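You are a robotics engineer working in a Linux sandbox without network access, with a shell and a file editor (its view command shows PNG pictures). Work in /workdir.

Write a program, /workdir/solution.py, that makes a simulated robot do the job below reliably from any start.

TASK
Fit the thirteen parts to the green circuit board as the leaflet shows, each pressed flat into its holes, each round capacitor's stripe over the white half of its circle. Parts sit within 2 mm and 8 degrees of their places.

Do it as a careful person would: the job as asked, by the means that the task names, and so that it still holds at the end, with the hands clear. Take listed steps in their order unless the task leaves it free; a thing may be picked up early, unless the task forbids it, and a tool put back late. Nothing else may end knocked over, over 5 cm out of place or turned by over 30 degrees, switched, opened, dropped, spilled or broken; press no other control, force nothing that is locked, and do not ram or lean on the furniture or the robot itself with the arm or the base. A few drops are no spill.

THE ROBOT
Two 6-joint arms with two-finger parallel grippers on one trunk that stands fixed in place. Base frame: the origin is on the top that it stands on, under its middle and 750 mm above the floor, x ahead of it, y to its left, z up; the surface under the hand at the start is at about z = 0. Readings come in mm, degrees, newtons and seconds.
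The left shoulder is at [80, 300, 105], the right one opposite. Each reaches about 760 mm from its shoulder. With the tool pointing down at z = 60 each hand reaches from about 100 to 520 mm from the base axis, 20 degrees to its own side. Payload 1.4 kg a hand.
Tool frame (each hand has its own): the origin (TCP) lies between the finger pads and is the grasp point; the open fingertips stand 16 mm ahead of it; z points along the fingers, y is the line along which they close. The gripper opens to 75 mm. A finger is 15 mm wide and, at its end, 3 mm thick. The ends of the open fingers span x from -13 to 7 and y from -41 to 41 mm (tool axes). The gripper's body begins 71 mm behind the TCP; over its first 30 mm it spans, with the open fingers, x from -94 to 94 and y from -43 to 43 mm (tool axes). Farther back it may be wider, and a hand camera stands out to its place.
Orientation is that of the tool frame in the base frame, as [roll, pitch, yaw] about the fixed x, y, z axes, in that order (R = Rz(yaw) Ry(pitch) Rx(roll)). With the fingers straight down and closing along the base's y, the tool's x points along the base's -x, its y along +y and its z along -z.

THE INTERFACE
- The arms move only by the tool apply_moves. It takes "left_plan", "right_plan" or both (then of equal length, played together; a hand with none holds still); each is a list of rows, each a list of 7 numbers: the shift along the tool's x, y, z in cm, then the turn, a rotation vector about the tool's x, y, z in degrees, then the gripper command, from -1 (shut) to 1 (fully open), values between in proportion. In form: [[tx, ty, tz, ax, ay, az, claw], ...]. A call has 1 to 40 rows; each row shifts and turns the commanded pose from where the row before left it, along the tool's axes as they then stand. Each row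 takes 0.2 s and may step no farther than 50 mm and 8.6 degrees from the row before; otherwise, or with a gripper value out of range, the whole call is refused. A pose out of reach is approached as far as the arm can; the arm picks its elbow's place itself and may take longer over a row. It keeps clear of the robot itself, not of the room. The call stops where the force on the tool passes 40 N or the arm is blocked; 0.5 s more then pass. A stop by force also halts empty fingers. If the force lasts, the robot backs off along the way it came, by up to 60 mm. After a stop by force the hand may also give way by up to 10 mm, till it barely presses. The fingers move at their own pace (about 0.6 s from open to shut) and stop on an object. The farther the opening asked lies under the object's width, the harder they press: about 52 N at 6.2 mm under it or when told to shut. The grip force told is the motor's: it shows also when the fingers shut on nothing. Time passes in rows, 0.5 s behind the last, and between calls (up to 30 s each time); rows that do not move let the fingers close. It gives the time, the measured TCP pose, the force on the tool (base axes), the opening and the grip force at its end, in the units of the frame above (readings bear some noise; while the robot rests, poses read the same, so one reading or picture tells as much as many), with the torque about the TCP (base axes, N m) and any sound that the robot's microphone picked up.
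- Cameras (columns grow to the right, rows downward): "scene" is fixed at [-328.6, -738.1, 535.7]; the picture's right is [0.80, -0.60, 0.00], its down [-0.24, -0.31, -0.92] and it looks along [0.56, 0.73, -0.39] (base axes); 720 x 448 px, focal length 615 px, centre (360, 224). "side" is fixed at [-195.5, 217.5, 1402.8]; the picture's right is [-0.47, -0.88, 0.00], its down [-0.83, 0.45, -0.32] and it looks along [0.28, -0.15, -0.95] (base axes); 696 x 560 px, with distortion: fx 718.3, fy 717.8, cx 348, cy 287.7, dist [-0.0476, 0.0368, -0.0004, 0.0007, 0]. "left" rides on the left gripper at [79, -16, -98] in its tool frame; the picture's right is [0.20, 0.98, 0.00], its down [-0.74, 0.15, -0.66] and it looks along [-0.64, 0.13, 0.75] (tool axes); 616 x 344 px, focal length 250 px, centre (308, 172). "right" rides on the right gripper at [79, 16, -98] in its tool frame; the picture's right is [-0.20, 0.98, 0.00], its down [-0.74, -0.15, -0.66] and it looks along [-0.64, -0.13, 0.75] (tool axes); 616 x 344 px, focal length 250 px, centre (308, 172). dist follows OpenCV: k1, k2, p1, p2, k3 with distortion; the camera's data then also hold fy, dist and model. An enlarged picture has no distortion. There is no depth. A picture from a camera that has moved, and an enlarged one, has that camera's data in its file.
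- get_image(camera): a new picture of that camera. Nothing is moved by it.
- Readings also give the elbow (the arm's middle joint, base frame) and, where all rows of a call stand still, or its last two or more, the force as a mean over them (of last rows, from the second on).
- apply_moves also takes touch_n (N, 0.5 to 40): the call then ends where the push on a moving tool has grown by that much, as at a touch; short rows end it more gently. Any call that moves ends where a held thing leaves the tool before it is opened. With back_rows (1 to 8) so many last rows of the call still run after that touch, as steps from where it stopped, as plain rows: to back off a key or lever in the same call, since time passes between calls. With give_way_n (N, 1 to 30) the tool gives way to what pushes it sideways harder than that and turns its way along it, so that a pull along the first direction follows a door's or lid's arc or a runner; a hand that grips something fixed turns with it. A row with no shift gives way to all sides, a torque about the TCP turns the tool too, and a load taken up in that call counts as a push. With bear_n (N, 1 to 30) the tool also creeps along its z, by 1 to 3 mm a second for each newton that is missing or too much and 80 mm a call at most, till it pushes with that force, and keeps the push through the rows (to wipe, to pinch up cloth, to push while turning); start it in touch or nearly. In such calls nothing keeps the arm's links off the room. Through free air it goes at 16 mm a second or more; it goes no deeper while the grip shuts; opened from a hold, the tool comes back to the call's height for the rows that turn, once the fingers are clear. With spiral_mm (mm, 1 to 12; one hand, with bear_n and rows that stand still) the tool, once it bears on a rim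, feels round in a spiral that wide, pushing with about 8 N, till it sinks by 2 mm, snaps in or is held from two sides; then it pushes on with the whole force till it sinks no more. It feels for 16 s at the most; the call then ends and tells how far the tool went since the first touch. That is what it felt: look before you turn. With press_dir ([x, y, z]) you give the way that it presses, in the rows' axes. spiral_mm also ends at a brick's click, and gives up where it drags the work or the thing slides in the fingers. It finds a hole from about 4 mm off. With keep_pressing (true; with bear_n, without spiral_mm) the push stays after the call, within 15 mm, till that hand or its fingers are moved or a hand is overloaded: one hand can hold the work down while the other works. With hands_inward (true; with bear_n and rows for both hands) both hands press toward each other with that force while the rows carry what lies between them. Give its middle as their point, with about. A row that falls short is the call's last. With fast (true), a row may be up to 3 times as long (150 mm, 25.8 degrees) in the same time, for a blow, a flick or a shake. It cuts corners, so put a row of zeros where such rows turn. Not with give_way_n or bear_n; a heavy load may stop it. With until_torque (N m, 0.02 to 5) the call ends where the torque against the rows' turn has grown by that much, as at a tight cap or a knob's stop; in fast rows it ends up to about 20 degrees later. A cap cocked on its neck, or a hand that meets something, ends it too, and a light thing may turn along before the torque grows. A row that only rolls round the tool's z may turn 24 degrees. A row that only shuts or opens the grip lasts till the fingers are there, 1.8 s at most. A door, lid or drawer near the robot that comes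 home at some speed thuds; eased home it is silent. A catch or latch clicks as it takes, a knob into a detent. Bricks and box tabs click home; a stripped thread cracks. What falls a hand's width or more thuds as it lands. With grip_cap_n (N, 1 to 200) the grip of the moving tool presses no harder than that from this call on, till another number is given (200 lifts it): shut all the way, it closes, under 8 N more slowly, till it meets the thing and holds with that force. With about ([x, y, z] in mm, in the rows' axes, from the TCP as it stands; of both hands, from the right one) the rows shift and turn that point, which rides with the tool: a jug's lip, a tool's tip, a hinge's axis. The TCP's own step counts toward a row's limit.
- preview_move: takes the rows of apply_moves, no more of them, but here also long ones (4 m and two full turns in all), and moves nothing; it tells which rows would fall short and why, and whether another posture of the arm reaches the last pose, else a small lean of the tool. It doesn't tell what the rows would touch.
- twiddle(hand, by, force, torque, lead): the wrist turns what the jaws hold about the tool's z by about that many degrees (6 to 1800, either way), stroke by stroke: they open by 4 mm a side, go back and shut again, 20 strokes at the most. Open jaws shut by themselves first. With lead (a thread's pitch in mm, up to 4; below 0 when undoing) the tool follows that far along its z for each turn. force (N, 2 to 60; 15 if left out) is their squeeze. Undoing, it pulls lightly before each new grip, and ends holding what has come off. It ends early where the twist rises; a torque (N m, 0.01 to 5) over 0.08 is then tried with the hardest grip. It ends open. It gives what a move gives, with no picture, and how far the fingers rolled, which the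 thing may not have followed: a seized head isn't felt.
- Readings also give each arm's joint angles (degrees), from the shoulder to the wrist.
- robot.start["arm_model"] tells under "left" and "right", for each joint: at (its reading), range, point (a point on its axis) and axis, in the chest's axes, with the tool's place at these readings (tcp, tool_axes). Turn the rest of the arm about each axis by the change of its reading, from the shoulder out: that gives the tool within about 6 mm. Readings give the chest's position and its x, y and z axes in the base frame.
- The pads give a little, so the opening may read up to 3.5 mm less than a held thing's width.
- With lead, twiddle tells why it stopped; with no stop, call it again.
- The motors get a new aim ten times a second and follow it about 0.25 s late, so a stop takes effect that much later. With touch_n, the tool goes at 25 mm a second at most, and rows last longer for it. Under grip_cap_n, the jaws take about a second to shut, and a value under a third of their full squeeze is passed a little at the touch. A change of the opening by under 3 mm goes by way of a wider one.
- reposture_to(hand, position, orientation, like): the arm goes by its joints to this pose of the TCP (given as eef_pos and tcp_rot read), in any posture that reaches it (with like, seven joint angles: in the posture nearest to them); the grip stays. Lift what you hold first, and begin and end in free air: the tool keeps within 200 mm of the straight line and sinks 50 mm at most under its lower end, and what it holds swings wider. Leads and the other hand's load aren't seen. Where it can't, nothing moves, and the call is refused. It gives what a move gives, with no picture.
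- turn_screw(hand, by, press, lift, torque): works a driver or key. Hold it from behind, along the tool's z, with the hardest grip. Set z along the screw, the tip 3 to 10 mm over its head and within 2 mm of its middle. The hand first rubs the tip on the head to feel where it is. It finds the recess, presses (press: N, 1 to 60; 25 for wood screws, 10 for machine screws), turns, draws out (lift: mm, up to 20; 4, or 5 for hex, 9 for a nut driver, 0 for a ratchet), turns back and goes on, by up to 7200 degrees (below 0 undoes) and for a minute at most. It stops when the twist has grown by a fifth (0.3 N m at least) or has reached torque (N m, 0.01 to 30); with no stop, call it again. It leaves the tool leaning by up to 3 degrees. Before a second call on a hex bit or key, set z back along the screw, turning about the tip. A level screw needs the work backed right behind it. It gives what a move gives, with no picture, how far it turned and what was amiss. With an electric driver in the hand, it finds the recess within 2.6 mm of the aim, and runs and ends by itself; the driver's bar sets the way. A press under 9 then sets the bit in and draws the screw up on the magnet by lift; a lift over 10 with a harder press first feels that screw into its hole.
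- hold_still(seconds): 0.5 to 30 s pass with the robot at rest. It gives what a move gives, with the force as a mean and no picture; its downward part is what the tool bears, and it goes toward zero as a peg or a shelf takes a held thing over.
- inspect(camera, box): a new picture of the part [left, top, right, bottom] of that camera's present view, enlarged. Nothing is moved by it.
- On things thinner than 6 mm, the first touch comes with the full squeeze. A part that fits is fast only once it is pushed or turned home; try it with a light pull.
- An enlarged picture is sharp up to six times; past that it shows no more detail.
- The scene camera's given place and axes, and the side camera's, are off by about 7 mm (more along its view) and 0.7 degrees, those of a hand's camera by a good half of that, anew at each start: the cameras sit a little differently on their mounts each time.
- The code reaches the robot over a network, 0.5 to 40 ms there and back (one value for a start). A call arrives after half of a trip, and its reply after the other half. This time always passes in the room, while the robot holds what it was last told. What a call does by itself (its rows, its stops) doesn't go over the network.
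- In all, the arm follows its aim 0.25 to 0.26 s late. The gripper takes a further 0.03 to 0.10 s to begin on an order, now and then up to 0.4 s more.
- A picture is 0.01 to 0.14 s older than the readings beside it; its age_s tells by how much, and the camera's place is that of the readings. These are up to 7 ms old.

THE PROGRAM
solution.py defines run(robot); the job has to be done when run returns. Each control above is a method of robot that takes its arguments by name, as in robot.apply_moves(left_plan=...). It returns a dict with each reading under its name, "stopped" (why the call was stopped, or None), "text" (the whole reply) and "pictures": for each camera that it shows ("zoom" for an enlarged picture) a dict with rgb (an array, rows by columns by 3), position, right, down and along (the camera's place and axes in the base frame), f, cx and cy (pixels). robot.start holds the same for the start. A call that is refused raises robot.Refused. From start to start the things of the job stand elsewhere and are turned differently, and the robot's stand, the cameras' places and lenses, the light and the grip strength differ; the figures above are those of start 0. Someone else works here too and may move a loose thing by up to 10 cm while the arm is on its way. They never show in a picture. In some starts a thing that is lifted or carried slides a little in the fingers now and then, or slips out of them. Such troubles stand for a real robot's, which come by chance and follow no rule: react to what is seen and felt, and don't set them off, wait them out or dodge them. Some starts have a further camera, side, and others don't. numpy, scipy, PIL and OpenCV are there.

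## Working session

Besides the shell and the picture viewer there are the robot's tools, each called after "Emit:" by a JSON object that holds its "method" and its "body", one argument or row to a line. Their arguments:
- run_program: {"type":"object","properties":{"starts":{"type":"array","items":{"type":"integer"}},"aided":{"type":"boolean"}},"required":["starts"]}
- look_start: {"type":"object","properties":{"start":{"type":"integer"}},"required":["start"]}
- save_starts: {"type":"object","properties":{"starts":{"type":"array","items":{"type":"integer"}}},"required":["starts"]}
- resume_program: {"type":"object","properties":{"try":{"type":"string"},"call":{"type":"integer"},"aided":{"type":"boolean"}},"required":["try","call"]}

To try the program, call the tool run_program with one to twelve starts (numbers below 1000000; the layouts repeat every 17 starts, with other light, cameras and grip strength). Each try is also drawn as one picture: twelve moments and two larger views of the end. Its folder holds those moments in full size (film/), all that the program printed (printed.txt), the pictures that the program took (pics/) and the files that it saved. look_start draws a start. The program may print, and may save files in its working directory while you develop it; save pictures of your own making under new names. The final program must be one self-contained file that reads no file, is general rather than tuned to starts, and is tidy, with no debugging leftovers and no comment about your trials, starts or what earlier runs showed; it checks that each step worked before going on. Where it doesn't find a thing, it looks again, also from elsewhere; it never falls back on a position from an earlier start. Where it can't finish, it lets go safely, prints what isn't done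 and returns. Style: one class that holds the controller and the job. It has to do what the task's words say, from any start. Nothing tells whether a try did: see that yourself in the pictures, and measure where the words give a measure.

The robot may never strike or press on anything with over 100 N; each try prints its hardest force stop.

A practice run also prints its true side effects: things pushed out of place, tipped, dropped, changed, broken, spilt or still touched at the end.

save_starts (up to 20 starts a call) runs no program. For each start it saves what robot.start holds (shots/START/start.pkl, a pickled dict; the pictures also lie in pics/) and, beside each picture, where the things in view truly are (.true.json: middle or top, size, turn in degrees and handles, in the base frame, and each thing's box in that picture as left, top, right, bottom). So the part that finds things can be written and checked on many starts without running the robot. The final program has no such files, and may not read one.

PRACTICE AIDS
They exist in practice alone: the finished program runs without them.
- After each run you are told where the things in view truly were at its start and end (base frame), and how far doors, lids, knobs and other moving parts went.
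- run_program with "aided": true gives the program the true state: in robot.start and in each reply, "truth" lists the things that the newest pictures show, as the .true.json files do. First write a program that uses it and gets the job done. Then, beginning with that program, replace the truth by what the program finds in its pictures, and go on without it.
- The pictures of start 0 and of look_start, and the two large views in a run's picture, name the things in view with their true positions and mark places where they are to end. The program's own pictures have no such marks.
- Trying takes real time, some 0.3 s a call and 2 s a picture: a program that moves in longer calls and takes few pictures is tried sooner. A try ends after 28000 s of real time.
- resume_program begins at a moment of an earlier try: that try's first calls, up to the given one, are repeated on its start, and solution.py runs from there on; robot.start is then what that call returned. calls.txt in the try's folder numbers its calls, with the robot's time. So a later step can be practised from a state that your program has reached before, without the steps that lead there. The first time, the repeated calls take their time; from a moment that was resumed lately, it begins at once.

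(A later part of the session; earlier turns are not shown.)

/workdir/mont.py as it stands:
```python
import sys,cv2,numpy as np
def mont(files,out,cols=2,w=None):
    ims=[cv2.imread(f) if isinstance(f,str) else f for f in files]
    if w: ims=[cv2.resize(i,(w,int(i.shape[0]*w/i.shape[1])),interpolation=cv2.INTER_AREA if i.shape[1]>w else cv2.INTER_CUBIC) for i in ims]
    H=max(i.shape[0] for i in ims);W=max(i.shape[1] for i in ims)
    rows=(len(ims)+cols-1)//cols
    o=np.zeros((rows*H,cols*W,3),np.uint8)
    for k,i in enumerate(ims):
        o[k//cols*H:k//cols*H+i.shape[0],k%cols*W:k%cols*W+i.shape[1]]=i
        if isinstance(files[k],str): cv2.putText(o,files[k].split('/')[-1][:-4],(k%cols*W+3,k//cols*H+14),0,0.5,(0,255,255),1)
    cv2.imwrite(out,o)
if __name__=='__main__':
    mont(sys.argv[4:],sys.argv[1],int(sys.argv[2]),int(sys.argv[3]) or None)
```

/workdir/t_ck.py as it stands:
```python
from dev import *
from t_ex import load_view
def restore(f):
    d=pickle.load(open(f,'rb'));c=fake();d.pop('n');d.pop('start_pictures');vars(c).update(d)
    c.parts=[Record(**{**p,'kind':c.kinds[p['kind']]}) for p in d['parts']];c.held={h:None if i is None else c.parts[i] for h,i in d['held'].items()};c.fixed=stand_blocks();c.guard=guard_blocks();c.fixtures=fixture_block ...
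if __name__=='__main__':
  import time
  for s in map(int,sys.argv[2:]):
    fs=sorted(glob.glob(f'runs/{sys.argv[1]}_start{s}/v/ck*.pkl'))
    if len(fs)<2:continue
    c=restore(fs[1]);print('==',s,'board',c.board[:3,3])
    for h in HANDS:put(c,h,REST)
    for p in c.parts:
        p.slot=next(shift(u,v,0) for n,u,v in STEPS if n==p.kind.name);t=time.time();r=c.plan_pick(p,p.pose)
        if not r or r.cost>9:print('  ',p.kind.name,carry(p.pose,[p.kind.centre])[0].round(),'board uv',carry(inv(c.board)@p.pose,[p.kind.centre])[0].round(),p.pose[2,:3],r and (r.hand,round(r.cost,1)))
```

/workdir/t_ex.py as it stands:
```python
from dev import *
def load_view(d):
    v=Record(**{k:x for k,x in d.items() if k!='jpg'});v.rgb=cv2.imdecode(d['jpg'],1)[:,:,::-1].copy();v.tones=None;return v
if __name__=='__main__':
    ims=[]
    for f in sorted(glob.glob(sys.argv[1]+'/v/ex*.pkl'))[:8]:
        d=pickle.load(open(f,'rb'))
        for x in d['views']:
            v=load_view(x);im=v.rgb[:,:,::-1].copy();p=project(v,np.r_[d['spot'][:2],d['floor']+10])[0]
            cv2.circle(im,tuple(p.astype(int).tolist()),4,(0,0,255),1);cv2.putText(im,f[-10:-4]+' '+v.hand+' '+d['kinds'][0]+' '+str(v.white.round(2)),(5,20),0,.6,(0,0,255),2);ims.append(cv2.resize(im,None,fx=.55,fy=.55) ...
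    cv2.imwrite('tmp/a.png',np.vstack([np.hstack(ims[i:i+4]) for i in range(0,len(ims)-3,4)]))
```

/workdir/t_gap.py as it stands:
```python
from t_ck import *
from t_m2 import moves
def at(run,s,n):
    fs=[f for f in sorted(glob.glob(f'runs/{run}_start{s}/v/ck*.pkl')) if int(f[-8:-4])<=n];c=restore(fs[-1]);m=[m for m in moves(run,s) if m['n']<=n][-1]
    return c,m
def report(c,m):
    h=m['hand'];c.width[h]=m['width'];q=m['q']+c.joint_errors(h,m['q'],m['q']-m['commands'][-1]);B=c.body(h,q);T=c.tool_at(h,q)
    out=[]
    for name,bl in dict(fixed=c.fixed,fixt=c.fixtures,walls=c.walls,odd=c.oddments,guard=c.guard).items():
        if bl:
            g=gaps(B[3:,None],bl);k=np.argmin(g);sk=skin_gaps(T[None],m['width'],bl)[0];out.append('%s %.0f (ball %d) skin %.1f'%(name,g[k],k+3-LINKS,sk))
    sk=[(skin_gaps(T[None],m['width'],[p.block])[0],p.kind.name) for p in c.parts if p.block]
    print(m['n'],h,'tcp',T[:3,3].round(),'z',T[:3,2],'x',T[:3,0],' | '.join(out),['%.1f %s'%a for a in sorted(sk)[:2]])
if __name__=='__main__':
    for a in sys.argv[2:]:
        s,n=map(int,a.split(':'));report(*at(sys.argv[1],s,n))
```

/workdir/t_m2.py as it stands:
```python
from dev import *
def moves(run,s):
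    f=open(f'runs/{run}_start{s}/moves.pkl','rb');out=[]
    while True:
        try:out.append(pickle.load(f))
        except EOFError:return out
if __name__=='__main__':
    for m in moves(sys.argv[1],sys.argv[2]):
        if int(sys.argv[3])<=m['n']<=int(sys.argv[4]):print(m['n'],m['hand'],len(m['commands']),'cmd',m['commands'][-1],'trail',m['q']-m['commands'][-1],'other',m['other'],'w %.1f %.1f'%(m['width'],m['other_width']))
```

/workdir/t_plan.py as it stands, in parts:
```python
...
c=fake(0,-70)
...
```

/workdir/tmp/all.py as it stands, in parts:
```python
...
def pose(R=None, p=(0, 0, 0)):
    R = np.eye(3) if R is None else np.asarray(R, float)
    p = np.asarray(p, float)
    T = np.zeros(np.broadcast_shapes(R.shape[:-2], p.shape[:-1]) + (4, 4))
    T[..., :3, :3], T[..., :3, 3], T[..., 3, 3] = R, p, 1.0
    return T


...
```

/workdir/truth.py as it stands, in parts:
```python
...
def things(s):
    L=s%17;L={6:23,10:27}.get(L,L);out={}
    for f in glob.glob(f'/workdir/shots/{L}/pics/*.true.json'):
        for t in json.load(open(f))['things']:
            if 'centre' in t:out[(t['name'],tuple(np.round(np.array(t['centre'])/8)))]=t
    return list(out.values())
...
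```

```bash
cd /workdir && export OMP_NUM_THREADS=1; for s in 34 35 36 37 38 39 40 41; do echo "== $s"; grep -B3 "TROUBLE NoWay" runs/022_start$s/log.txt | grep -E "plan|preview|TROUBLE" | cut -c1-210 | sed 's/Preview of the plan, nothing moved//' | head -12; done
```

```text
== 34
== 35
   plan left cost 1.8 at [136. 219.   9.] up [0.33 0.01 0.94] tip [-1.1  0.   4.5] lean 1 open 38
  ?? preview 525 left hand would fall short: row 10 (row 10: the arm would meet the robot's body; short by 13.0 mm and 1.0 degrees; no clear posture reaches the last pose from here; it do of 12
  TROUBLE NoWay no free way for the left arm @ ['advance', 'pick', 'pick', 'approach', 'travel']
   plan left cost 5.3 at [136. 219.   9.] up [0.33 0.01 0.94] tip [-6.6  0.   4.4] lean 9 open 38
  ?? preview 526 left hand would fall short: row 10 (row 10: the arm would meet the robot's body; short by 26.0 mm and 4.0 degrees; no clear posture reaches the last pose from here; it do of 12
  TROUBLE NoWay no free way for the left arm @ ['advance', 'pick', 'pick', 'approach', 'travel']
   plan left cost 7.9 at [136. 219.   9.] up [0.33 0.01 0.94] tip [2.7 0.  3.1] lean 1 open 38
  ?? preview 527 left hand would fall short: row 10 (row 10: the arm would meet the robot's body; short by 8.0 mm and 1.0 degrees; another posture of the arm reaches the last pose) of 12
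  TROUBLE NoWay no free way for the left arm @ ['advance', 'pick', 'pick', 'approach', 'travel']
   plan right cost 10.2 at [136. 219.   9.] up [0.33 0.01 0.94] tip [-0.  -7.2  8. ] lean 36 open 30
  ?? preview 530 right hand would fall short: row 27 (row 27: the arm would meet the robot's body; short by 14.0 mm and 4.0 degrees; no clear posture reaches the last pose from here; it d of 27
  TROUBLE NoWay no free way for the right arm @ ['advance', 'pick', 'pick', 'approach', 'travel']
== 36
  TROUBLE NoWay no free way for the left arm @ ['advance', 'hand_over', 'hand_over', 'approach', 'travel']
  ?? preview 1327 left hand would fall short: row 27, 28, 29, 30, 32 (row 27: the arm would meet the robot's body; short by 15.0 mm and 7.0 degrees; no clear posture reaches the last pose  of 32
  ?? preview 1328 left hand would fall short: row 27, 28, 29, 30, 32 (row 27: the arm would meet the robot's body; short by 15.0 mm and 7.0 degrees; no clear posture reaches the last pose  of 32
  ?? preview 1329 left hand would fall short: row 26, 27, 28, 29, 30, 32 (row 26: the arm would meet the robot's body; short by 7.0 mm and 4.0 degrees; no clear posture reaches the last po of 32
  TROUBLE NoWay no free way for the left arm @ ['advance', 'pick', 'pick', 'approach', 'travel']
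  ?? preview 1330 left hand would fall short: row 25, 26, 27, 28, 29, 31 (row 25: the arm would meet the robot's body; short by 5.0 mm and 2.0 degrees; no clear posture reaches the last po of 31
  ?? preview 1331 left hand would fall short: row 25, 26, 27, 28, 29, 31 (row 25: the arm would meet the robot's body; short by 5.0 mm and 2.0 degrees; no clear posture reaches the last po of 31
  ?? preview 1332 left hand would fall short: row 25, 26, 27, 28, 29, 30, 32 (row 25: the arm would meet the robot's body; short by 10.0 mm and 7.0 degrees; no clear posture reaches the la of 32
  TROUBLE NoWay no free way for the left arm @ ['advance', 'pick', 'pick', 'approach', 'travel']
== 37
== 38
   plan right cost 2.5 at [165. -73.   7.] up [-0.   -1.    0.01] tip [-0.   3.7 17.4] lean 20 open 50
  ?? preview 947 right hand would fall short: row 39 (row 39: the arm would meet the robot's body; short by 4.0 mm and 1.0 degrees; no clear posture reaches the last pose from here; it do of 39
  TROUBLE NoWay no free way for the right arm @ ['advance', 'pick', 'pick', 'approach', 'travel']
== 39
   plan left cost 18.5 at [173. 262.   3.] up [ 1.    0.02 -0.03] tip [0.2 0.  9.9] lean 18 open 32
  ?? preview 424 left hand would fall short: row 14, 16 (row 14: the arm would meet the robot's body; short by 4.0 mm and 2.0 degrees; no clear posture reaches the last pose from here; it of 16
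  TROUBLE NoWay no free way for the left arm @ ['advance', 'pick', 'pick', 'approach', 'travel']
   plan left cost 27.7 at [173. 264.   3.] up [ 1.    0.02 -0.  ] tip [ 0.   0.  22.8] lean 20 open 32
  ?? preview 447 left hand would fall short: row 4 (row 4: the arm would meet the robot's body; short by 10.0 mm and 4.0 degrees; no clear posture reaches the last pose from here; it does of 4
  TROUBLE NoWay no free way for the left arm @ ['advance', 'pick', 'pick', 'approach', 'travel']
   plan left cost 1.2 at [117. 395.  20.] up [-0.  0.  1.] tip [-0.2  0.3 13.9] lean 10 open 39
  ?? preview 899 left hand would fall short: row 23, 25 (row 23: the arm would meet the robot's body; short by 18.0 mm and 0.0 degrees; no clear posture reaches the last pose from here) of 25
  TROUBLE NoWay no free way for the left arm @ ['advance', 'pick', 'pick', 'approach', 'travel']
   plan left cost 3.4 at [117. 395.  20.] up [-0.  0.  1.] tip [-0.1  0.3 14. ] lean 10 open 39
  ?? preview 900 left hand would fall short: row 11, 13 (row 11: the arm would meet the robot's body; short by 34.0 mm and 6.0 degrees; no clear posture reaches the last pose from here) of 13
  TROUBLE NoWay no free way for the left arm @ ['advance', 'pick', 'pick', 'approach', 'travel']
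== 40
   plan left cost 8.1 at [28. 68.  7.] up [ 1.   -0.01  0.  ] tip [-1.2  0.   3.3] lean 30 open 40
  ?? preview 596 left hand would fall short: row 33 (row 33: the arm would meet the robot's body; short by 3.0 mm and 1.0 degrees; no clear posture reaches the last pose from here; it doe of 33
  TROUBLE NoWay no free way for the left arm @ ['advance', 'pick', 'pick', 'approach', 'travel']
   plan left cost 16.1 at [29. 69.  6.] up [ 1. -0. -0.] tip [-2.2  0.   1.5] lean 30 open 40
  ?? preview 604 left hand would fall short: row 3 (row 3: the arm would meet the robot's body; short by 4.0 mm and 1.0 degrees; no clear posture reaches the last pose from here; it does  of 3
  TROUBLE NoWay no free way for the left arm @ ['advance', 'pick', 'pick', 'approach', 'travel']
   plan left cost 20.1 at [29. 69.  6.] up [ 1. -0. -0.] tip [-2.2  0.   1.5] lean 30 open 40
  ?? preview 605 left hand would fall short: row 3 (row 3: the arm would meet the robot's body; short by 3.0 mm and 1.0 degrees; no clear posture reaches the last pose from here; it does  of 3
  TROUBLE NoWay no free way for the left arm @ ['advance', 'pick', 'pick', 'approach', 'travel']
   plan right cost 5.6 at [ 125. -396.    6.] up [0.   1.   0.01] tip [ 0.  -2.9 18.5] lean 11 open 50
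  ?? preview 1066 right hand would fall short: row 17 (row 17: the arm would meet the robot's body; short by 4.0 mm and 1.0 degrees; no clear posture reaches the last pose from here; it do of 17
  TROUBLE NoWay no free way for the right arm @ ['advance', 'pick', 'pick', 'approach', 'travel']
== 41
   plan left cost 6.0 at [ 37. 162.   5.] up [ 1.   -0.   -0.01] tip [-3.  0.  4.] lean 0 open 32
  ?? preview 517 left hand would fall short: row 7, 9 (row 7: the arm would meet the robot's body; short by 26.0 mm and 7.0 degrees; no clear posture reaches the last pose from here) of 9
  TROUBLE NoWay no free way for the left arm @ ['advance', 'pick', 'pick', 'approach', 'travel']
   plan left cost 9.8 at [ 38. 164.   5.] up [ 1.   -0.02  0.  ] tip [-0.7  0.   5.8] lean 30 open 32
  ?? preview 529 left hand would fall short: row 17, 19 (row 17: the arm would meet the robot's body; short by 11.0 mm and 2.0 degrees; no clear posture reaches the last pose from here; i of 19
  TROUBLE NoWay no free way for the left arm @ ['advance', 'pick', 'pick', 'approach', 'travel']
   plan left cost 2.1 at [129. 371.  21.] up [-0.  0.  1.] tip [-3.9  0.8 12. ] lean 0 open 39
  ?? preview 1060 left hand would fall short: row 7, 8, 10 (row 7: the arm would meet the robot's body; short by 14.0 mm and 4.0 degrees; no clear posture reaches the last pose from here) of 10
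  ?? preview 1061 left hand would fall short: row 10 (row 10: the arm would meet the robot's body; short by 29.0 mm and 5.0 degrees; no clear posture reaches the last pose from here) of 12
  TROUBLE NoWay no free way for the left arm @ ['advance', 'pick', 'pick', 'approach', 'travel']
   plan left cost 4.0 at [129. 371.  21.] up [-0.  0.  1.] tip [-0.2  0.2 15.3] lean 20 open 39
  ?? preview 1062 left hand would fall short: row 13, 15 (row 13: the arm would meet the robot's body; short by 16.0 mm and 6.0 degrees; no clear posture reaches the last pose from here) of 15
```

```bash
cd /workdir && export OMP_NUM_THREADS=1; python3 t_ck.py 022 34 35 36 37 38 39 40 41; cat dev.py; cat t_body5.py | head -60
```

```text
== 34 board [277.1  -69.91  21.9 ]
   coil [ 345. -213.    6.] board uv [143.  68. -16.] [ 0.12  0.99 -0.01] ('right', np.float64(10.0))
== 35 board [282.17  28.59  21.85]
== 36 board [275.35 132.03  22.18]
   silver heat sink [155. 342.   5.] board uv [-210. -120.  -17.] [-0.02  1.    0.  ] None
== 37 board [274.81 132.49  21.89]
   film capacitor [372. 255.   5.] board uv [-122.   97.  -17.] [-1.  0. -0.] ('left', np.float64(18.4))
   terminal [325. -21.   5.] board uv [154.  50. -17.] [-1.   -0.02 -0.01] None
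== 38 board [271.86 426.19  22.23]
   black heat sink [130. 466.   7.] board uv [ -39. -142.  -15.] [ 0.    1.   -0.01] ('left', np.float64(14.1))
   silver heat sink [367. 564.   7.] board uv [-138.   94.  -15.] [ 0.01 -1.    0.  ] ('left', np.float64(15.8))
   coil [180. 398.   7.] board uv [ 29. -92. -16.] [ 0.54 -0.84 -0.01] ('left', np.float64(15.7))
   varistor [144. 745.   1.] board uv [-318. -130.  -21.] [ 1.    0.   -0.01] ('left', np.float64(17.4))
   choke [302. 784.  10.] board uv [-358.   28.  -12.] [ 1.  0. -0.] ('left', np.float64(15.1))
   film capacitor [319. 816.   2.] board uv [-390.   44.  -21.] [ 1. -0. -0.] None
== 39 board [278.89 174.04  21.91]
   black heat sink [ 384. -152.   11.] board uv [325. 110. -11.] [0.44 0.9  0.09] ('left', np.float64(16.2))
   varistor [173. 262.   3.] board uv [ -86. -108.  -19.] [ 1.    0.02 -0.03] ('left', np.float64(18.5))
   film capacitor [296. 325.   6.] board uv [-152.   14.  -16.] [-1.   -0.02 -0.05] ('left', np.float64(14.1))
   small capacitor [219.  31.   6.] board uv [144. -58. -15.] [-0.2  -0.98  0.  ] ('left', np.float64(11.4))
== 40 board [269.1  -71.49  22.07]
   varistor [363.  76.   3.] board uv [-147.   95.  -19.] [-1. -0.  0.] None
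   small capacitor [345. -13.   5.] board uv [-58.  76. -17.] [-0.01 -1.    0.  ] ('left', np.float64(18.2))
   small capacitor [ 111. -230.    7.] board uv [ 158. -159.  -15.] [-0.01 -1.    0.  ] ('right', np.float64(22.8))
== 41 board [275.    24.2   21.89]
   silver heat sink [367. 138.   8.] board uv [-114.   91.  -14.] [0.01 0.99 0.15] ('left', np.float64(9.5))
import glob,pickle,sys,os
_s=''.join(open(_f).read() for _f in sorted(glob.glob('/workdir/src/[a-z]_*.py')));open('/workdir/tmp/all.py','w').write(_s);exec(compile(_s,'/workdir/tmp/all.py','exec'))
np.set_printoptions(precision=2,suppress=True,linewidth=200)
from mont import mont
LONG=dict(trafo='transformer',small='small capacitor',large='large capacitor',silver='silver heat sink',black='black heat sink',film='film capacitor')
def mkview(p,C,doubt=1.5): return Record(rgb=p['rgb'],f=p['f'],centre=np.array([p['cx'],p['cy']])-.5,camera=C,doubt=doubt,screens=[],tones=None)
def overlay(model,T,view,slide=(0,0),S=340,pad=1.08,draw=True):
    ctr=carry(T,[model.middle])[0]+view.camera[:3,:2]@np.array(slide,float);C=view.camera;al=unit(ctr-C[:3,3]);r=unit(np.cross(al,UP+[.01,0,0]));R=np.stack([r,np.cross(al,r),al],1)
    f=S/2/(model.radius*pad)*np.linalg.norm(ctr-C[:3,3]);v=Record(camera=pose(R,C[:3,3]),f=f,centre=np.array([S/2-.5]*2))
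    g=np.stack(np.meshgrid(np.arange(S),np.arange(S)),-1);rays=np.dstack([(g-v.centre)/f,np.ones((S,S))])@R.T
    im=sample(view.rgb,project(view,C[:3,3]+rays*100)[0]);im=(255*(im[:,:,::-1]/255.)**.7).astype(np.uint8).copy()
    if draw:
        p,a,w=seen_edges(model,carry(inv(T),[C[:3,3]])[0]);p=carry(T,p)+C[:3,:2]@np.array(slide,float);ok=unscreened(view,p)
        for u,ww in zip(project(v,p[ok])[0],w[ok]): cv2.circle(im,tuple(np.round(u*16).astype(int).tolist()),11,(0,0,255) if ww>.45 else (255,0,255),-1,cv2.LINE_AA,4)
    return im

def fake(k=0,board_y=None):
    class R: start=pickle.load(open(f'/workdir/shots/{k}/start.pkl','rb'))
    c=BoardFitter(R);c.reply=dict(c.reply)
    for h in HANDS:put(c,h,REST)
    if board_y is not None:c.board=pose(rot([0,0,-90]),[275,board_y,22])
    return c
def put(c,h,q):
    T=forward(h,c.motor_joints(h,q));c.reply[h+'_eef_pos']=T[:3,3];c.reply[h+'_tcp_rot']=Rotation.from_matrix(T[:3,:3]).as_euler('xyz',degrees=True);c.aim[h]=T
from dev import *
from scipy.optimize import least_squares
free,hit=pickle.load(open('tmp/body.pkl','rb'))
qf=np.array([q for h,q in free]);qh=np.array([q for h,q,_ in hit]);qb=np.array([q for h,_,q in hit])
Tf=forward('left',qf);b=carry(Tf,[[-44,0,-80]])[:,0];near=np.minimum(np.hypot(b[:,0]-60,b[:,1]-300)-60,np.hypot(b[:,0],b[:,1]))<160
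rng=np.random.default_rng(0);k=rng.choice(np.flatnonzero(near),1200,replace=False)
q=np.r_[qh,qb,qf[k]];y=np.r_[-np.ones(len(qh)),np.ones(len(qb)+len(k))]
balls=arm_balls('left',np.eye(4),q,np.r_[finger_balls(37),hand_balls('left')] if sys.argv[1]=='a' else np.r_[finger_balls(37),hand_balls('left'),[(x,y,-56,16) for x in(-76,-38,0) for y in(-48,48)]])
def G(x):
    bl=[[block(shift(60,s*300,0),x[0],x[1],(0,x[2])) for s in(1,-1)],[block(shift(60,s*300,0),x[3],x[3],(0,x[4]),True) for s in(1,-1)],[block(shift(x[5],0,0),x[6],x[6],(0,x[7]),True)],[block(shift(x[8],0,80)@turn(0,x[9],0),x[10],x[10],(0,600),True)]]
    return np.stack([gaps(balls[:,3:],b,80.) for b in bl]+[ball_gaps(balls[:,:3],balls[:,LINKS:])+x[11]],1).astype(float)
x0=np.array([40,120,60,70,160,-10,65,90,0,-22,35,10.]);x=x0
def res(x,sc):return np.r_[np.sqrt(np.log1p(np.logaddexp(0,-y*G(x).min(1)/sc))*np.where(y<0,2,1)+1e-9),.02*(x-x0)]
for sc in(8,3):x=least_squares(lambda d,sc:res(x+d,sc),np.zeros(len(x)),jac=lambda d,sc:np.array([res(x+d+e,sc)-res(x+d-e,sc) for e in np.eye(len(x))*.3]).T/.6,args=(sc,),max_nfev=14).x+x
g=G(x);m=g.min(1);print((res(x,3)**2).sum(),x.round(),'hit',np.percentile(m[y<0],[5,50,80,90,95,99]),'free',np.percentile(m[y>0],[.5,1,5,10]),np.bincount(g[y<0].argmin(1)))
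for j in range(5):
    kk=(g.argmin(1)==j);print(j,np.percentile(m[kk&(y<0)],[10,50,90,97]))
t=arm_balls('left',np.eye(4),np.array([[59.22,-23.31,147.38,56.29,90.06,81.18],[45,-23.31,147.38,56.29,90.06,81.18],[70,-22.34,150.36,49.38,99.67,-99.84],REST]),np.r_[finger_balls(37),hand_balls('left')]);balls=t;print(G(x))
```

```bash
cd /workdir && export OMP_NUM_THREADS=1; cat t_stat.py; python3 t_stat.py 022; grep -n -A12 "plan .* at \[3[67].*\|plan .* at \[4.*" runs/022_start3[48]/log.txt runs/022_start41/log.txt | grep -E "plan|land|TROUBLE|trail|!!" | cut -c1-230 | sed 's/runs.022_start//; s/log.txt//' | head -60
```

```text
import sys,re,glob,collections
R=collections.defaultdict(list)
for f in sorted(glob.glob(f'runs/{sys.argv[1]}_start*/log.txt')):
    s=f.split('start')[1].split('/')[0];cur=None;ho=0
    for l in open(f):
        if '=====' in l:k=l.split('= ')[-1].strip();ho=0
        if '] hand_over' in l:ho=1
        if '] insert' in l:cur=dict(s=s,n=0,ho=ho,snap=None,end='?',lu=0);R[k].append(cur)
        if cur:
            if 'line_up' in l and 'TROUBLE' not in l:cur['n']+=1;cur['lu']+=int(l.split()[1])
            if '!! call' in l and 'snap' in l:cur['snap']=1
            if 'TROUBLE' in l:cur['end']='T';cur=None
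            elif '] measure' in l:cur['end']='';cur=None
for k,v in R.items():print('%-17s'%k,' '.join('%s:%d%s%s%s'%(c['s'],c['n'],'h' if c['ho'] else '','s' if c['snap'] else '',c['end']) for c in v if c['n']))
a=[c for v in R.values() for c in v if c['n']];print('line-up tries per attempt %.1f'%(sum(c['lu'] for c in a)/sum(c['n'] for c in a)))
terminal          34:1s 36:1hT 39:1hT 39:1hs 40:1hs 41:1hs
inlet             34:1s 36:1s 38:1sT 40:2s 41:1s
film capacitor    34:1hs 35:1hsT 35:1hs 36:1hT 36:1hT 36:1hT 36:1hs 37:1hs 39:3hs 41:1hs
coil              34:1hs 35:2hs 36:14hT 37:14hT 37:14hT 38:2hs 39:1hs 40:1hs 41:2hs
choke             34:1T 35:3s 36:2s 37:2s 39:2s 41:1
small capacitor   34:1hT 34:1hs 35:5hs 36:2hs 36:1h 37:2hs 37:2hs 41:1hs 41:7hs
transformer       34:1s 35:1s 36:1s 38:2s 39:2s
large capacitor   34:1hsT 34:1hsT
varistor          35:1hs 36:1hsT 36:1hs 37:1hsT 38:1hs 40:1hs
silver heat sink  
black heat sink   38:1hT 38:1hT 38:1hT 38:1hsT 41:1hs
line-up tries per attempt 4.1
34/:96:   plan right cost 5.8 at [370. -27.   3.] up [ 1.    0.01 -0.01] tip [-0.6  0.   3.4] lean 20 open 32
34/-97-  trail call 480 right [ 1.04 -2.75 -0.06  3.18 -0.21  1.48] q [ 41.11  25.23  93.37  46.42  81.69 -22.85]
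34/-99-  trail call 482 right [ 0.54 -2.46  2.13  3.32 -0.24  1.24] q [ 38.39  25.79  93.25  46.36  75.39 -22.93]
34/-100-  trail call 483 right [-0.52 -4.28 -1.15  5.21 -3.35  1.97] q [ 39.7   25.43  93.68  46.04  77.7  -23.64]
34/-101-       land [  3.92  12.42 -21.1   -2.78   0.37   1.74] room -2 F [-2.9, -4.6, 18.4]
34/-102-  trail call 484 right [ 0.6  -2.4   1.89  3.55 -0.12 -0.54] q [ 38.45  25.85  93.02  46.59  75.51 -22.96]
34/-103-  TROUBLE Trouble the right fingers did not get to their place @ ['advance', 'pick', 'pick', 'dock', 'dock']
34/-104-  trail call 485 right [ 0.03  0.94  2.58 -1.37  0.03  0.1 ] q [ 38.51  23.46  87.7   55.02  75.44 -23.19]
34/:106:   plan left cost 6.5 at [370. -26.   4.] up [ 1.  0. -0.] tip [-3.  0. -4.] lean 0 open 32
34/-108-       land [-1.98 -1.68  1.2   0.51 -0.01  0.36] room -4 F [3.1, -4.7, 1.8]
34/-109-       land [-1.97 -0.15 -0.2   0.25  0.11  0.16] room -2 F [3.4, -4.2, -0.7]
34/-116-       land [ -1.03 -10.77  -4.65   0.79  -0.08   1.3 ] room -4 F [-2.5, -5.9, 0.8]
34/-117-  TROUBLE Trouble the right fingers did not get to their place @ ['advance', 'hand_over', 'hand_over', 'dock', 'dock']
38/:29:   plan right cost 5.0 at [421.  45.   4.] up [-1.    0.01  0.01] tip [ 0.9 -0.   1.5] lean 21 open 30
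38/-30-  trail call 343 right [-0.51 -3.21 -1.11 -1.16 -0.45 -1.22] q [31.65 55.18 43.82 77.34 71.1  94.55]
38/-32-  trail call 346 right [-0.68 -5.76 -3.98  0.73 -0.44 -0.94] q [30.79 47.97 56.9  64.9  68.7  97.59]
38/-33-       land [ 13.79  18.02 -46.21  -6.94   0.11  -2.17] room 24 F [2.0, 0.0, 19.1]
38/-34-  trail call 347 right [ 0.28 -4.29 -1.05 -1.04  1.65  1.16] q [29.99 51.72 49.98 72.32 65.99 93.25]
38/-35-  TROUBLE Trouble the right fingers did not get to their place @ ['advance', 'pick', 'pick', 'dock', 'dock']
38/:37:   plan right cost 6.8 at [420.  46.   4.] up [-1.    0.    0.01] tip [ 1.6  0.  -0.4] lean 20 open 30
38/-39-  trail call 351 right [-0.49  2.69 -1.5   1.48 -0.81 -0.79] q [ 39.96  58.67  36.04  80.72  66.65 -74.3 ]
38/-40-       land [ 4.61  1.54 -2.28 -0.1   0.64  1.02] room -0 F [5.8, 3.6, 1.9]
38/-41-       land [-0.75 -0.3  -1.82  0.27  0.05 -0.23] room -0 F [6.6, 3.4, 1.3]
38/-42-       land [ 1.96 -0.34 -1.75  0.07  0.48  0.36] room 0 F [5.5, 3.8, 1.6]
38/-49-       land [ 3.28  0.64  1.75 -0.44  0.56 -0.47] room -7 F [1.6, 0.5, 3.2]
38/:260:   plan right cost 5.3 at [431. 188.   6.] up [-0.02 -1.    0.  ] tip [0.  0.6 5.2] lean 40 open 27
38/-262-       land [ 0.55  4.88  1.63 -0.27  0.48  0.08] room -5 F [5.7, 6.5, 1.0]
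38/-263-       land [ 0.21  1.41  0.11 -0.11  0.08 -0.07] room -1 F [4.5, 5.8, 0.1]
38/-269-  TROUBLE Trouble the small capacitor doesn't show in the right hand @ ['advance', 'hand_over', 'hand_over', 'regard_held']
38/:401:   plan left cost 15.9 at [367. 564.   7.] up [ 0.01 -1.    0.  ] tip [0.  2.8 6.1] lean 30 open 50
38/-403-  TROUBLE Missing the silver heat sink is not where it was @ ['advance', 'pick', 'pick', 'regard']
38/:406:   plan left cost 19.7 at [366. 563.   8.] up [ 0.01 -1.   -0.  ] tip [0.  4.1 6.8] lean 30 open 50
38/-408-       land [ 3.97 -5.5  -2.03  0.03  1.16  0.08] room -7 F [-1.3, -4.2, 9.5]
38/-409-  TROUBLE Trouble the left fingers did not get to their place @ ['advance', 'pick', 'pick', 'dock', 'dock']
38/:411:   plan left cost 24.0 at [367. 563.   7.] up [ 0.01 -1.   -0.01] tip [0.  2.8 6.1] lean 30 open 50
38/-413-       land [ 3.17 -4.97 -0.78  0.26  0.87  0.03] room -6 F [-0.3, -1.9, 7.0]
38/-414-       land [ 1.28 -1.61  0.41  0.1   0.25  0.01] room -4 F [-1.6, -1.8, 6.0]
38/-420-   plan right cost 2.5 at [165. -73.   7.] up [-0.   -1.    0.01] tip [-0.   3.7 17.4] lean 20 open 50
38/-422-  TROUBLE NoWay no free way for the right arm @ ['advance', 'pick', 'pick', 'approach', 'travel']
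41/:477:   plan left cost 9.5 at [367. 138.   8.] up [0.01 0.99 0.15] tip [ 0.   5.1 21.3] lean 21 open 43
41/-478-  trail call 1066 left [ 0.35 -2.61  1.47  2.56  0.6   1.57] q [ 29.33   3.72 117.86  35.37  91.51  -9.03]
41/-480-  trail call 1069 left [ 0.01 -3.49 -0.69  3.48  0.34 -0.52] q [ 28.     4.16 120.4   32.33  89.56  -8.57]
41/-481-       land [  6.18  -0.79 -12.72  -0.97   0.67  -0.06] room -2 F [-1.0, 1.1, 8.8]
41/-482-  TROUBLE Trouble the left fingers did not get to their place @ ['advance', 'pick', 'pick', 'dock', 'dock']
41/:484:   plan left cost 14.0 at [368. 137.   8.] up [0.   0.99 0.14] tip [ 0.   2.5 19.8] lean 22 open 43
41/-485-  trail call 1073 left [ 0.57 -2.94 -0.34  2.57  2.07  0.24] q [ 26.96   3.3  119.    33.87  86.97 -12.01]
41/-487-  trail call 1075 left [ 0.74 -2.88  1.49  1.67  2.16 -0.07] q [ 26.19   3.47 118.3   33.65  85.86 -10.27]
41/-488-  trail call 1076 left [-0.18 -4.08 -0.58  3.72  0.03 -0.32] q [ 27.51   4.1  120.62  32.08  88.84  -8.55]
41/-489-       land [  6.14  -0.43 -15.43  -0.84   0.4   -0.54] room -2 F [-1.2, 2.0, 10.1]
41/-490-  TROUBLE Trouble the left fingers did not get to their place @ ['advance', 'pick', 'pick', 'dock', 'dock']
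41/:492:   plan left cost 18.0 at [368. 138.   7.] up [0.01 0.99 0.14] tip [ 0.   2.5 19.8] lean 22 open 43
41/-493-  trail call 1080 left [ 0.16 -2.97 -0.16  2.59  0.4   0.02] q [ 28.95   3.37 118.69  34.6   92.14  -5.75]
41/-495-  trail call 1082 left [ 0.67 -3.15  2.07  2.1   2.27  1.55] q [ 26.32   3.28 118.73  34.12  85.69 -12.32]
41/-496-  trail call 1083 left [-0.27 -4.4  -0.24  4.    0.04 -0.52] q [ 27.64   3.89 120.77  32.53  89.01  -8.54]
41/-497-       land [  9.03   0.02 -16.27  -0.84   0.72  -0.44] room -3 F [-3.3, 4.2, 12.1]
41/-498-  trail call 1084 left [ 0.63 -2.63  1.81  0.5   2.12  1.48] q [ 26.27   3.8  118.48  34.19  85.54 -12.38]
41/-499-  TROUBLE Trouble the left fingers did not get to their place @ ['advance', 'pick', 'pick', 'dock', 'dock']
41/:501:   plan left cost 22.0 at [367. 137.   8.] up [0.01 0.99 0.14] tip [ 0.   2.5 19.8] lean 22 open 43
41/-502-  trail call 1087 left [ 0.56 -3.11 -0.23  2.33  2.15  0.65] q [ 26.22   3.08 118.78  34.39  85.65 -12.23]
41/-504-  trail call 1089 left [ 0.02 -2.74  1.37  2.27  0.4  -0.12] q [ 28.74   3.24 118.31  34.03  92.51  -5.08]
```

```bash
cd /workdir && export OMP_NUM_THREADS=1; python3 t_gap.py 022 34:480 34:483 38:343 38:346 41:1066 41:1069 41:1076 38:1000 | cut -c1-260; cat truth.py; python3 - <<'EOF'
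from t_ck import *
import truth
for s in (34,38,41):
    fs=sorted(glob.glob(f'runs/022_start{s}/v/ck*.pkl'));c=restore(fs[1])
    print(s,'board',c.board[:3,3],[(round(w.pose[0,3]-(150 if w.pose[0,0]>.99 else 150*np.cos(np.radians(18))+w.half[2]*np.sin(np.radians(18)))),round(w.pose[1,3]-w.half[1]),round(w.pose[1,3]+w.half[1]),'L' if w.pose[0,0]<.99 else 'low') for w in c.walls])
    for t in truth.things(s):
        if not any(k in str(t) for k in ('capacitor','sink','choke','varistor','coil','terminal','inlet','transformer')):print('   ',t)
EOF
```

```text
480 right tcp [354. -27.  38.] z [ 0.13  0.28 -0.95] x [-0.4  -0.86 -0.31] fixed 20 (ball 7) skin 12.0 | fixt -2 (ball 7) skin -1.0 | walls 21 (ball 6) skin 12.0 | odd 40 (ball -9) skin 12.0 | guard 40 (ball -9) skin 12.0 ['12.0 black heat sink', '12.0 choke']
483 right tcp [355. -29.  37.] z [ 0.1   0.33 -0.94] x [-0.42 -0.84 -0.34] fixed 18 (ball 0) skin 12.0 | fixt -2 (ball 7) skin -1.3 | walls 16 (ball 6) skin 12.0 | odd 40 (ball -9) skin 12.0 | guard 40 (ball -9) skin 12.0 ['11.3 varistor', '12.0 black heat sin
343 right tcp [436.  37.  58.] z [-0.12  0.28 -0.95] x [-0.47  0.83  0.3 ] fixed 39 (ball 0) skin 12.0 | fixt 40 (ball -9) skin 12.0 | walls 24 (ball 13) skin 12.0 | odd 40 (ball -9) skin 12.0 | guard 40 (ball -9) skin 12.0 ['12.0 black heat sink', '12.0 choke
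346 right tcp [443.  40.  66.] z [-0.05  0.37 -0.93] x [-0.44  0.83  0.35] fixed 40 (ball -9) skin 12.0 | fixt 40 (ball -9) skin 12.0 | walls 24 (ball 13) skin 12.0 | odd 40 (ball -9) skin 12.0 | guard 40 (ball -9) skin 12.0 ['12.0 black heat sink', '12.0 chok
1066 left tcp [352. 145.  50.] z [ 0.31 -0.18 -0.93] x [-0.75  0.56 -0.36] fixed 31 (ball 0) skin 12.0 | fixt 9 (ball 0) skin 9.6 | walls 22 (ball 13) skin 12.0 | odd 40 (ball -9) skin 12.0 | guard 40 (ball -9) skin 12.0 ['12.0 black heat sink', '12.0 choke']
1069 left tcp [351. 148.  38.] z [ 0.3  -0.2  -0.93] x [-0.76  0.54 -0.36] fixed 20 (ball 0) skin 12.0 | fixt -2 (ball 0) skin -1.5 | walls 18 (ball 13) skin 12.0 | odd 40 (ball -9) skin 12.0 | guard 40 (ball -9) skin 12.0 ['6.4 silver heat sink', '12.0 black 
1076 left tcp [351. 149.  38.] z [ 0.3  -0.21 -0.93] x [-0.77  0.53 -0.37] fixed 19 (ball 0) skin 12.0 | fixt -2 (ball 0) skin -1.5 | walls 17 (ball 13) skin 12.0 | odd 40 (ball -9) skin 12.0 | guard 40 (ball -9) skin 12.0 ['6.1 silver heat sink', '12.0 black 
998 right tcp [211. -86. 114.] z [-0.34  0.42 -0.84] x [-0.82  0.31  0.49] fixed 40 (ball -9) skin 12.0 | fixt 40 (ball -9) skin 12.0 | walls 40 (ball -9) skin 12.0 | odd 40 (ball -9) skin 12.0 | guard 40 (ball -9) skin 12.0 ['12.0 black heat sink', '12.0 chok
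import json,glob,numpy as np
TN={'black mains inlet':'inlet','yellow film capacitor':'film capacitor','blue varistor':'varistor','mains choke':'choke','large black capacitor':'large capacitor','yellow transformer':'transformer','green terminal block':'terminal','copper rod coil':'coil','small green capacitor':'small capacitor','silver heat sink':'silver heat sink','black heat sink':'black heat sink'}
def things(s):
    L=s%17;L={6:23,10:27}.get(L,L);out={}
    for f in glob.glob(f'/workdir/shots/{L}/pics/*.true.json'):
        for t in json.load(open(f))['things']:
            if 'centre' in t:out[(t['name'],tuple(np.round(np.array(t['centre'])/8)))]=t
    return list(out.values())
def parts(s):return [(TN[t['name']],np.array(t['centre']),t.get('tilt')) for t in things(s) if t['name'] in TN]
if __name__=='__main__':
    for s in range(17):
        p=parts(s);l=[t for t in things(s) if t['name']=='leaflet'];print(s,len(p),[(t['centre'],t['size'],t['yaw'],t.get('tilt')) for t in l])
34 board [277.1  -69.91  21.9 ] [(426, -1670, -547, 'low'), (546, -550, -337, 'low'), (546, -340, -259, 'L'), (504, -262, -256, 'L'), (408, -259, 182, 'L'), (417, 179, 185, 'L'), (546, 182, 188, 'L'), (546, 185, 194, 'low'), (405, 191, 437, 'low'), (390, 434, 467, 'low'), (390, 464, 1527, 'low')]
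    {'name': 'small spares box', 'centre': [445.0, 299.0, 51.0], 'size': [58.0, 86.0, 34.0], 'yaw': -91.0, 'tilt': 0, 'foot_top_z': [34.0, 68.0], 'box': [260, 81, 355, 200]}
    {'name': 'small spares box', 'centre': [448.0, 235.0, 51.0], 'size': [58.0, 86.0, 34.0], 'yaw': -90.0, 'tilt': 0, 'foot_top_z': [34.0, 68.0], 'box': [171, 68, 268, 191]}
    {'name': 'small spares box', 'centre': [451.0, 363.0, 51.0], 'size': [58.0, 86.0, 34.0], 'yaw': -92.0, 'tilt': 0, 'foot_top_z': [34.0, 68.0], 'box': [327, 104, 434, 210]}
38 board [271.86 426.19  22.23] [(405, -1174, -111, 'low'), (465, -114, -102, 'L'), (546, -105, -30, 'L'), (546, -33, 207, 'low'), (546, 204, 210, 'L'), (393, 207, 240, 'L'), (393, 237, 648, 'L'), (438, 645, 654, 'L'), (486, 651, 666, 'L'), (546, 663, 687, 'L'), (546, 684, 693, 'low'), (402, 690, 723, 'low'), (402, 720, 2023, 'low')]
    {'name': 'red-label wall adapter', 'centre': [346.0, -189.0, 13.0], 'size': [36.0, 26.0, 93.0], 'yaw': -87.0, 'tilt': 90, 'foot_top_z': [0.0, 26.0]}
    {'name': 'yellow-ring barrel plug', 'centre': [352.0, -113.0, 6.0], 'size': [11.0, 11.0, 45.0], 'yaw': -94.0, 'tilt': 90, 'foot_top_z': [0.0, 11.0]}
    {'name': 'burn-in chart', 'centre': [609.0, -180.0, 94.0], 'size': [300.0, 148.0, 187.0], 'yaw': -90.0, 'tilt': 0, 'foot_top_z': [0.0, 187.0], 'box': [0, 136, 101, 265]}
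41 board [275.    24.2   21.89] [(420, -1576, -507, 'low'), (366, -510, -441, 'low'), (546, -444, -153, 'low'), (504, -156, -150, 'low'), (414, -153, -147, 'low'), (411, -150, 267, 'L'), (501, 264, 270, 'L'), (495, 267, 291, 'low'), (405, 288, 1621, 'low')]
    {'name': 'small spares box', 'centre': [448.0, 335.0, 51.0], 'size': [58.0, 86.0, 34.0], 'yaw': -90.0, 'tilt': 0, 'foot_top_z': [34.0, 68.0], 'box': [300, 107, 406, 221]}
    {'name': 'small spares box', 'centre': [445.0, 335.0, 17.0], 'size': [58.0, 86.0, 34.0], 'yaw': -92.0, 'tilt': 0, 'foot_top_z': [0.0, 34.0], 'box': [302, 87, 398, 181]}
    {'name': 'small spares box', 'centre': [445.0, 399.0, 51.0], 'size': [58.0, 86.0, 34.0], 'yaw': -91.0, 'tilt': 0, 'foot_top_z': [34.0, 68.0], 'box': [366, 124, 485, 220]}
```

```bash
cd /workdir && export OMP_NUM_THREADS=1; ls runs/022_start38 runs/022_start38/film; cat t_sv3.py; python3 - <<'EOF'
import truth
names=set()
for s in range(17):
    for t in truth.things(s):
        if t['name'] not in truth.TN and not any(k in t['name'] for k in('spares','plug','adapter')):print(s,t['name'],t['centre'],t['size'],t['yaw'],t.get('tilt'))
EOF
```

```text
runs/022_start38:
calls.txt
film
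film.png
log.txt
moves.pkl
pics
printed.txt
solution.py
v

runs/022_start38/film:
00_0s.png
01_58s.png
02_101s.png
03_161s.png
04_228s.png
05_356s.png
06_504s.png
07_738s.png
08_867s.png
09_1070s.png
10_1251s.png
11_1530s.png
from t_ck import *
import truth
def scan_of(run,s,k=0):
    d=f'runs/{run}_start{s}';c=restore(sorted(glob.glob(d+'/v/ck*.pkl'))[0]);return c,[load_view(x) for x in pickle.load(open(sorted(glob.glob(d+'/v/sc*.pkl'))[k],'rb'))]
def draw(m,blocks,S=1.7,pts=()):
    im=np.dstack([m.odd*(1-m.pale),m.odd*~m.small,m.odd])*255*np.where(m.large,.5,1)[...,None];im=cv2.resize(im[::-1,::-1].astype(np.uint8),None,fx=S,fy=S)
    px=lambda p:(((m.cells[-1,-1,:2]-p[:,:2])/CELL+.5)*S)[:,::-1].round().astype(np.int32)
    for b in blocks:
        cv2.polylines(im,[px(carry(b.pose,np.c_[rectangle(*b.half[:2]),np.full(4,-b.half[2])]))],True,(0,255,0) if b.half[2]>100 else (255,128,0),1)
    for n,p,_ in pts:cv2.circle(im,tuple(px(p[None])[0].tolist()),int(9*S),(0,0,255) if 'silver' in n else (0,160,160),1)
    return im
if __name__=='__main__':
  ims=[]
  for s in map(int,sys.argv[2:]):
    c,vs=scan_of(sys.argv[1],s)
    cells=bench_cells(c.board);m=chart_bench(vs,cells,c.fixtures+c.fixed[1:]);w=back_blocks(m)
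    ims.append(draw(m,w+blob_blocks(m),pts=truth.parts(s)))
  mont(ims,'tmp/a.png',2)
2 leaflet [482.0, 157.0, 133.0] [420.0, 193.0, 265.0] -90.0 0
4 burn-in chart [609.0, -180.0, 94.0] [300.0, 148.0, 187.0] -90.0 0
5 leaflet [506.0, 190.0, 133.0] [420.0, 193.0, 265.0] -90.0 0
8 leaflet [503.0, 338.0, 133.0] [420.0, 193.0, 265.0] -89.0 0
8 burn-in chart [609.0, -280.0, 94.0] [300.0, 148.0, 187.0] -90.0 0
10 leaflet [505.0, 226.0, 133.0] [420.0, 193.0, 265.0] -90.0 0
11 leaflet [507.0, 176.0, 133.0] [420.0, 193.0, 265.0] -89.0 0
16 leaflet [508.0, 470.0, 133.0] [420.0, 193.0, 265.0] -91.0 0
```

View /workdir/shots/4/pics/000_scene.png

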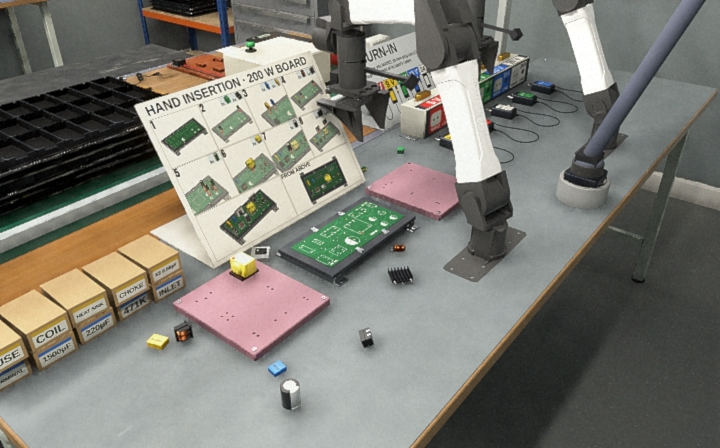

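```bash
cd /workdir && export OMP_NUM_THREADS=1; python3 t_sv3.py 022 38 41 34 39 36 40
```

```text
(no output)
```

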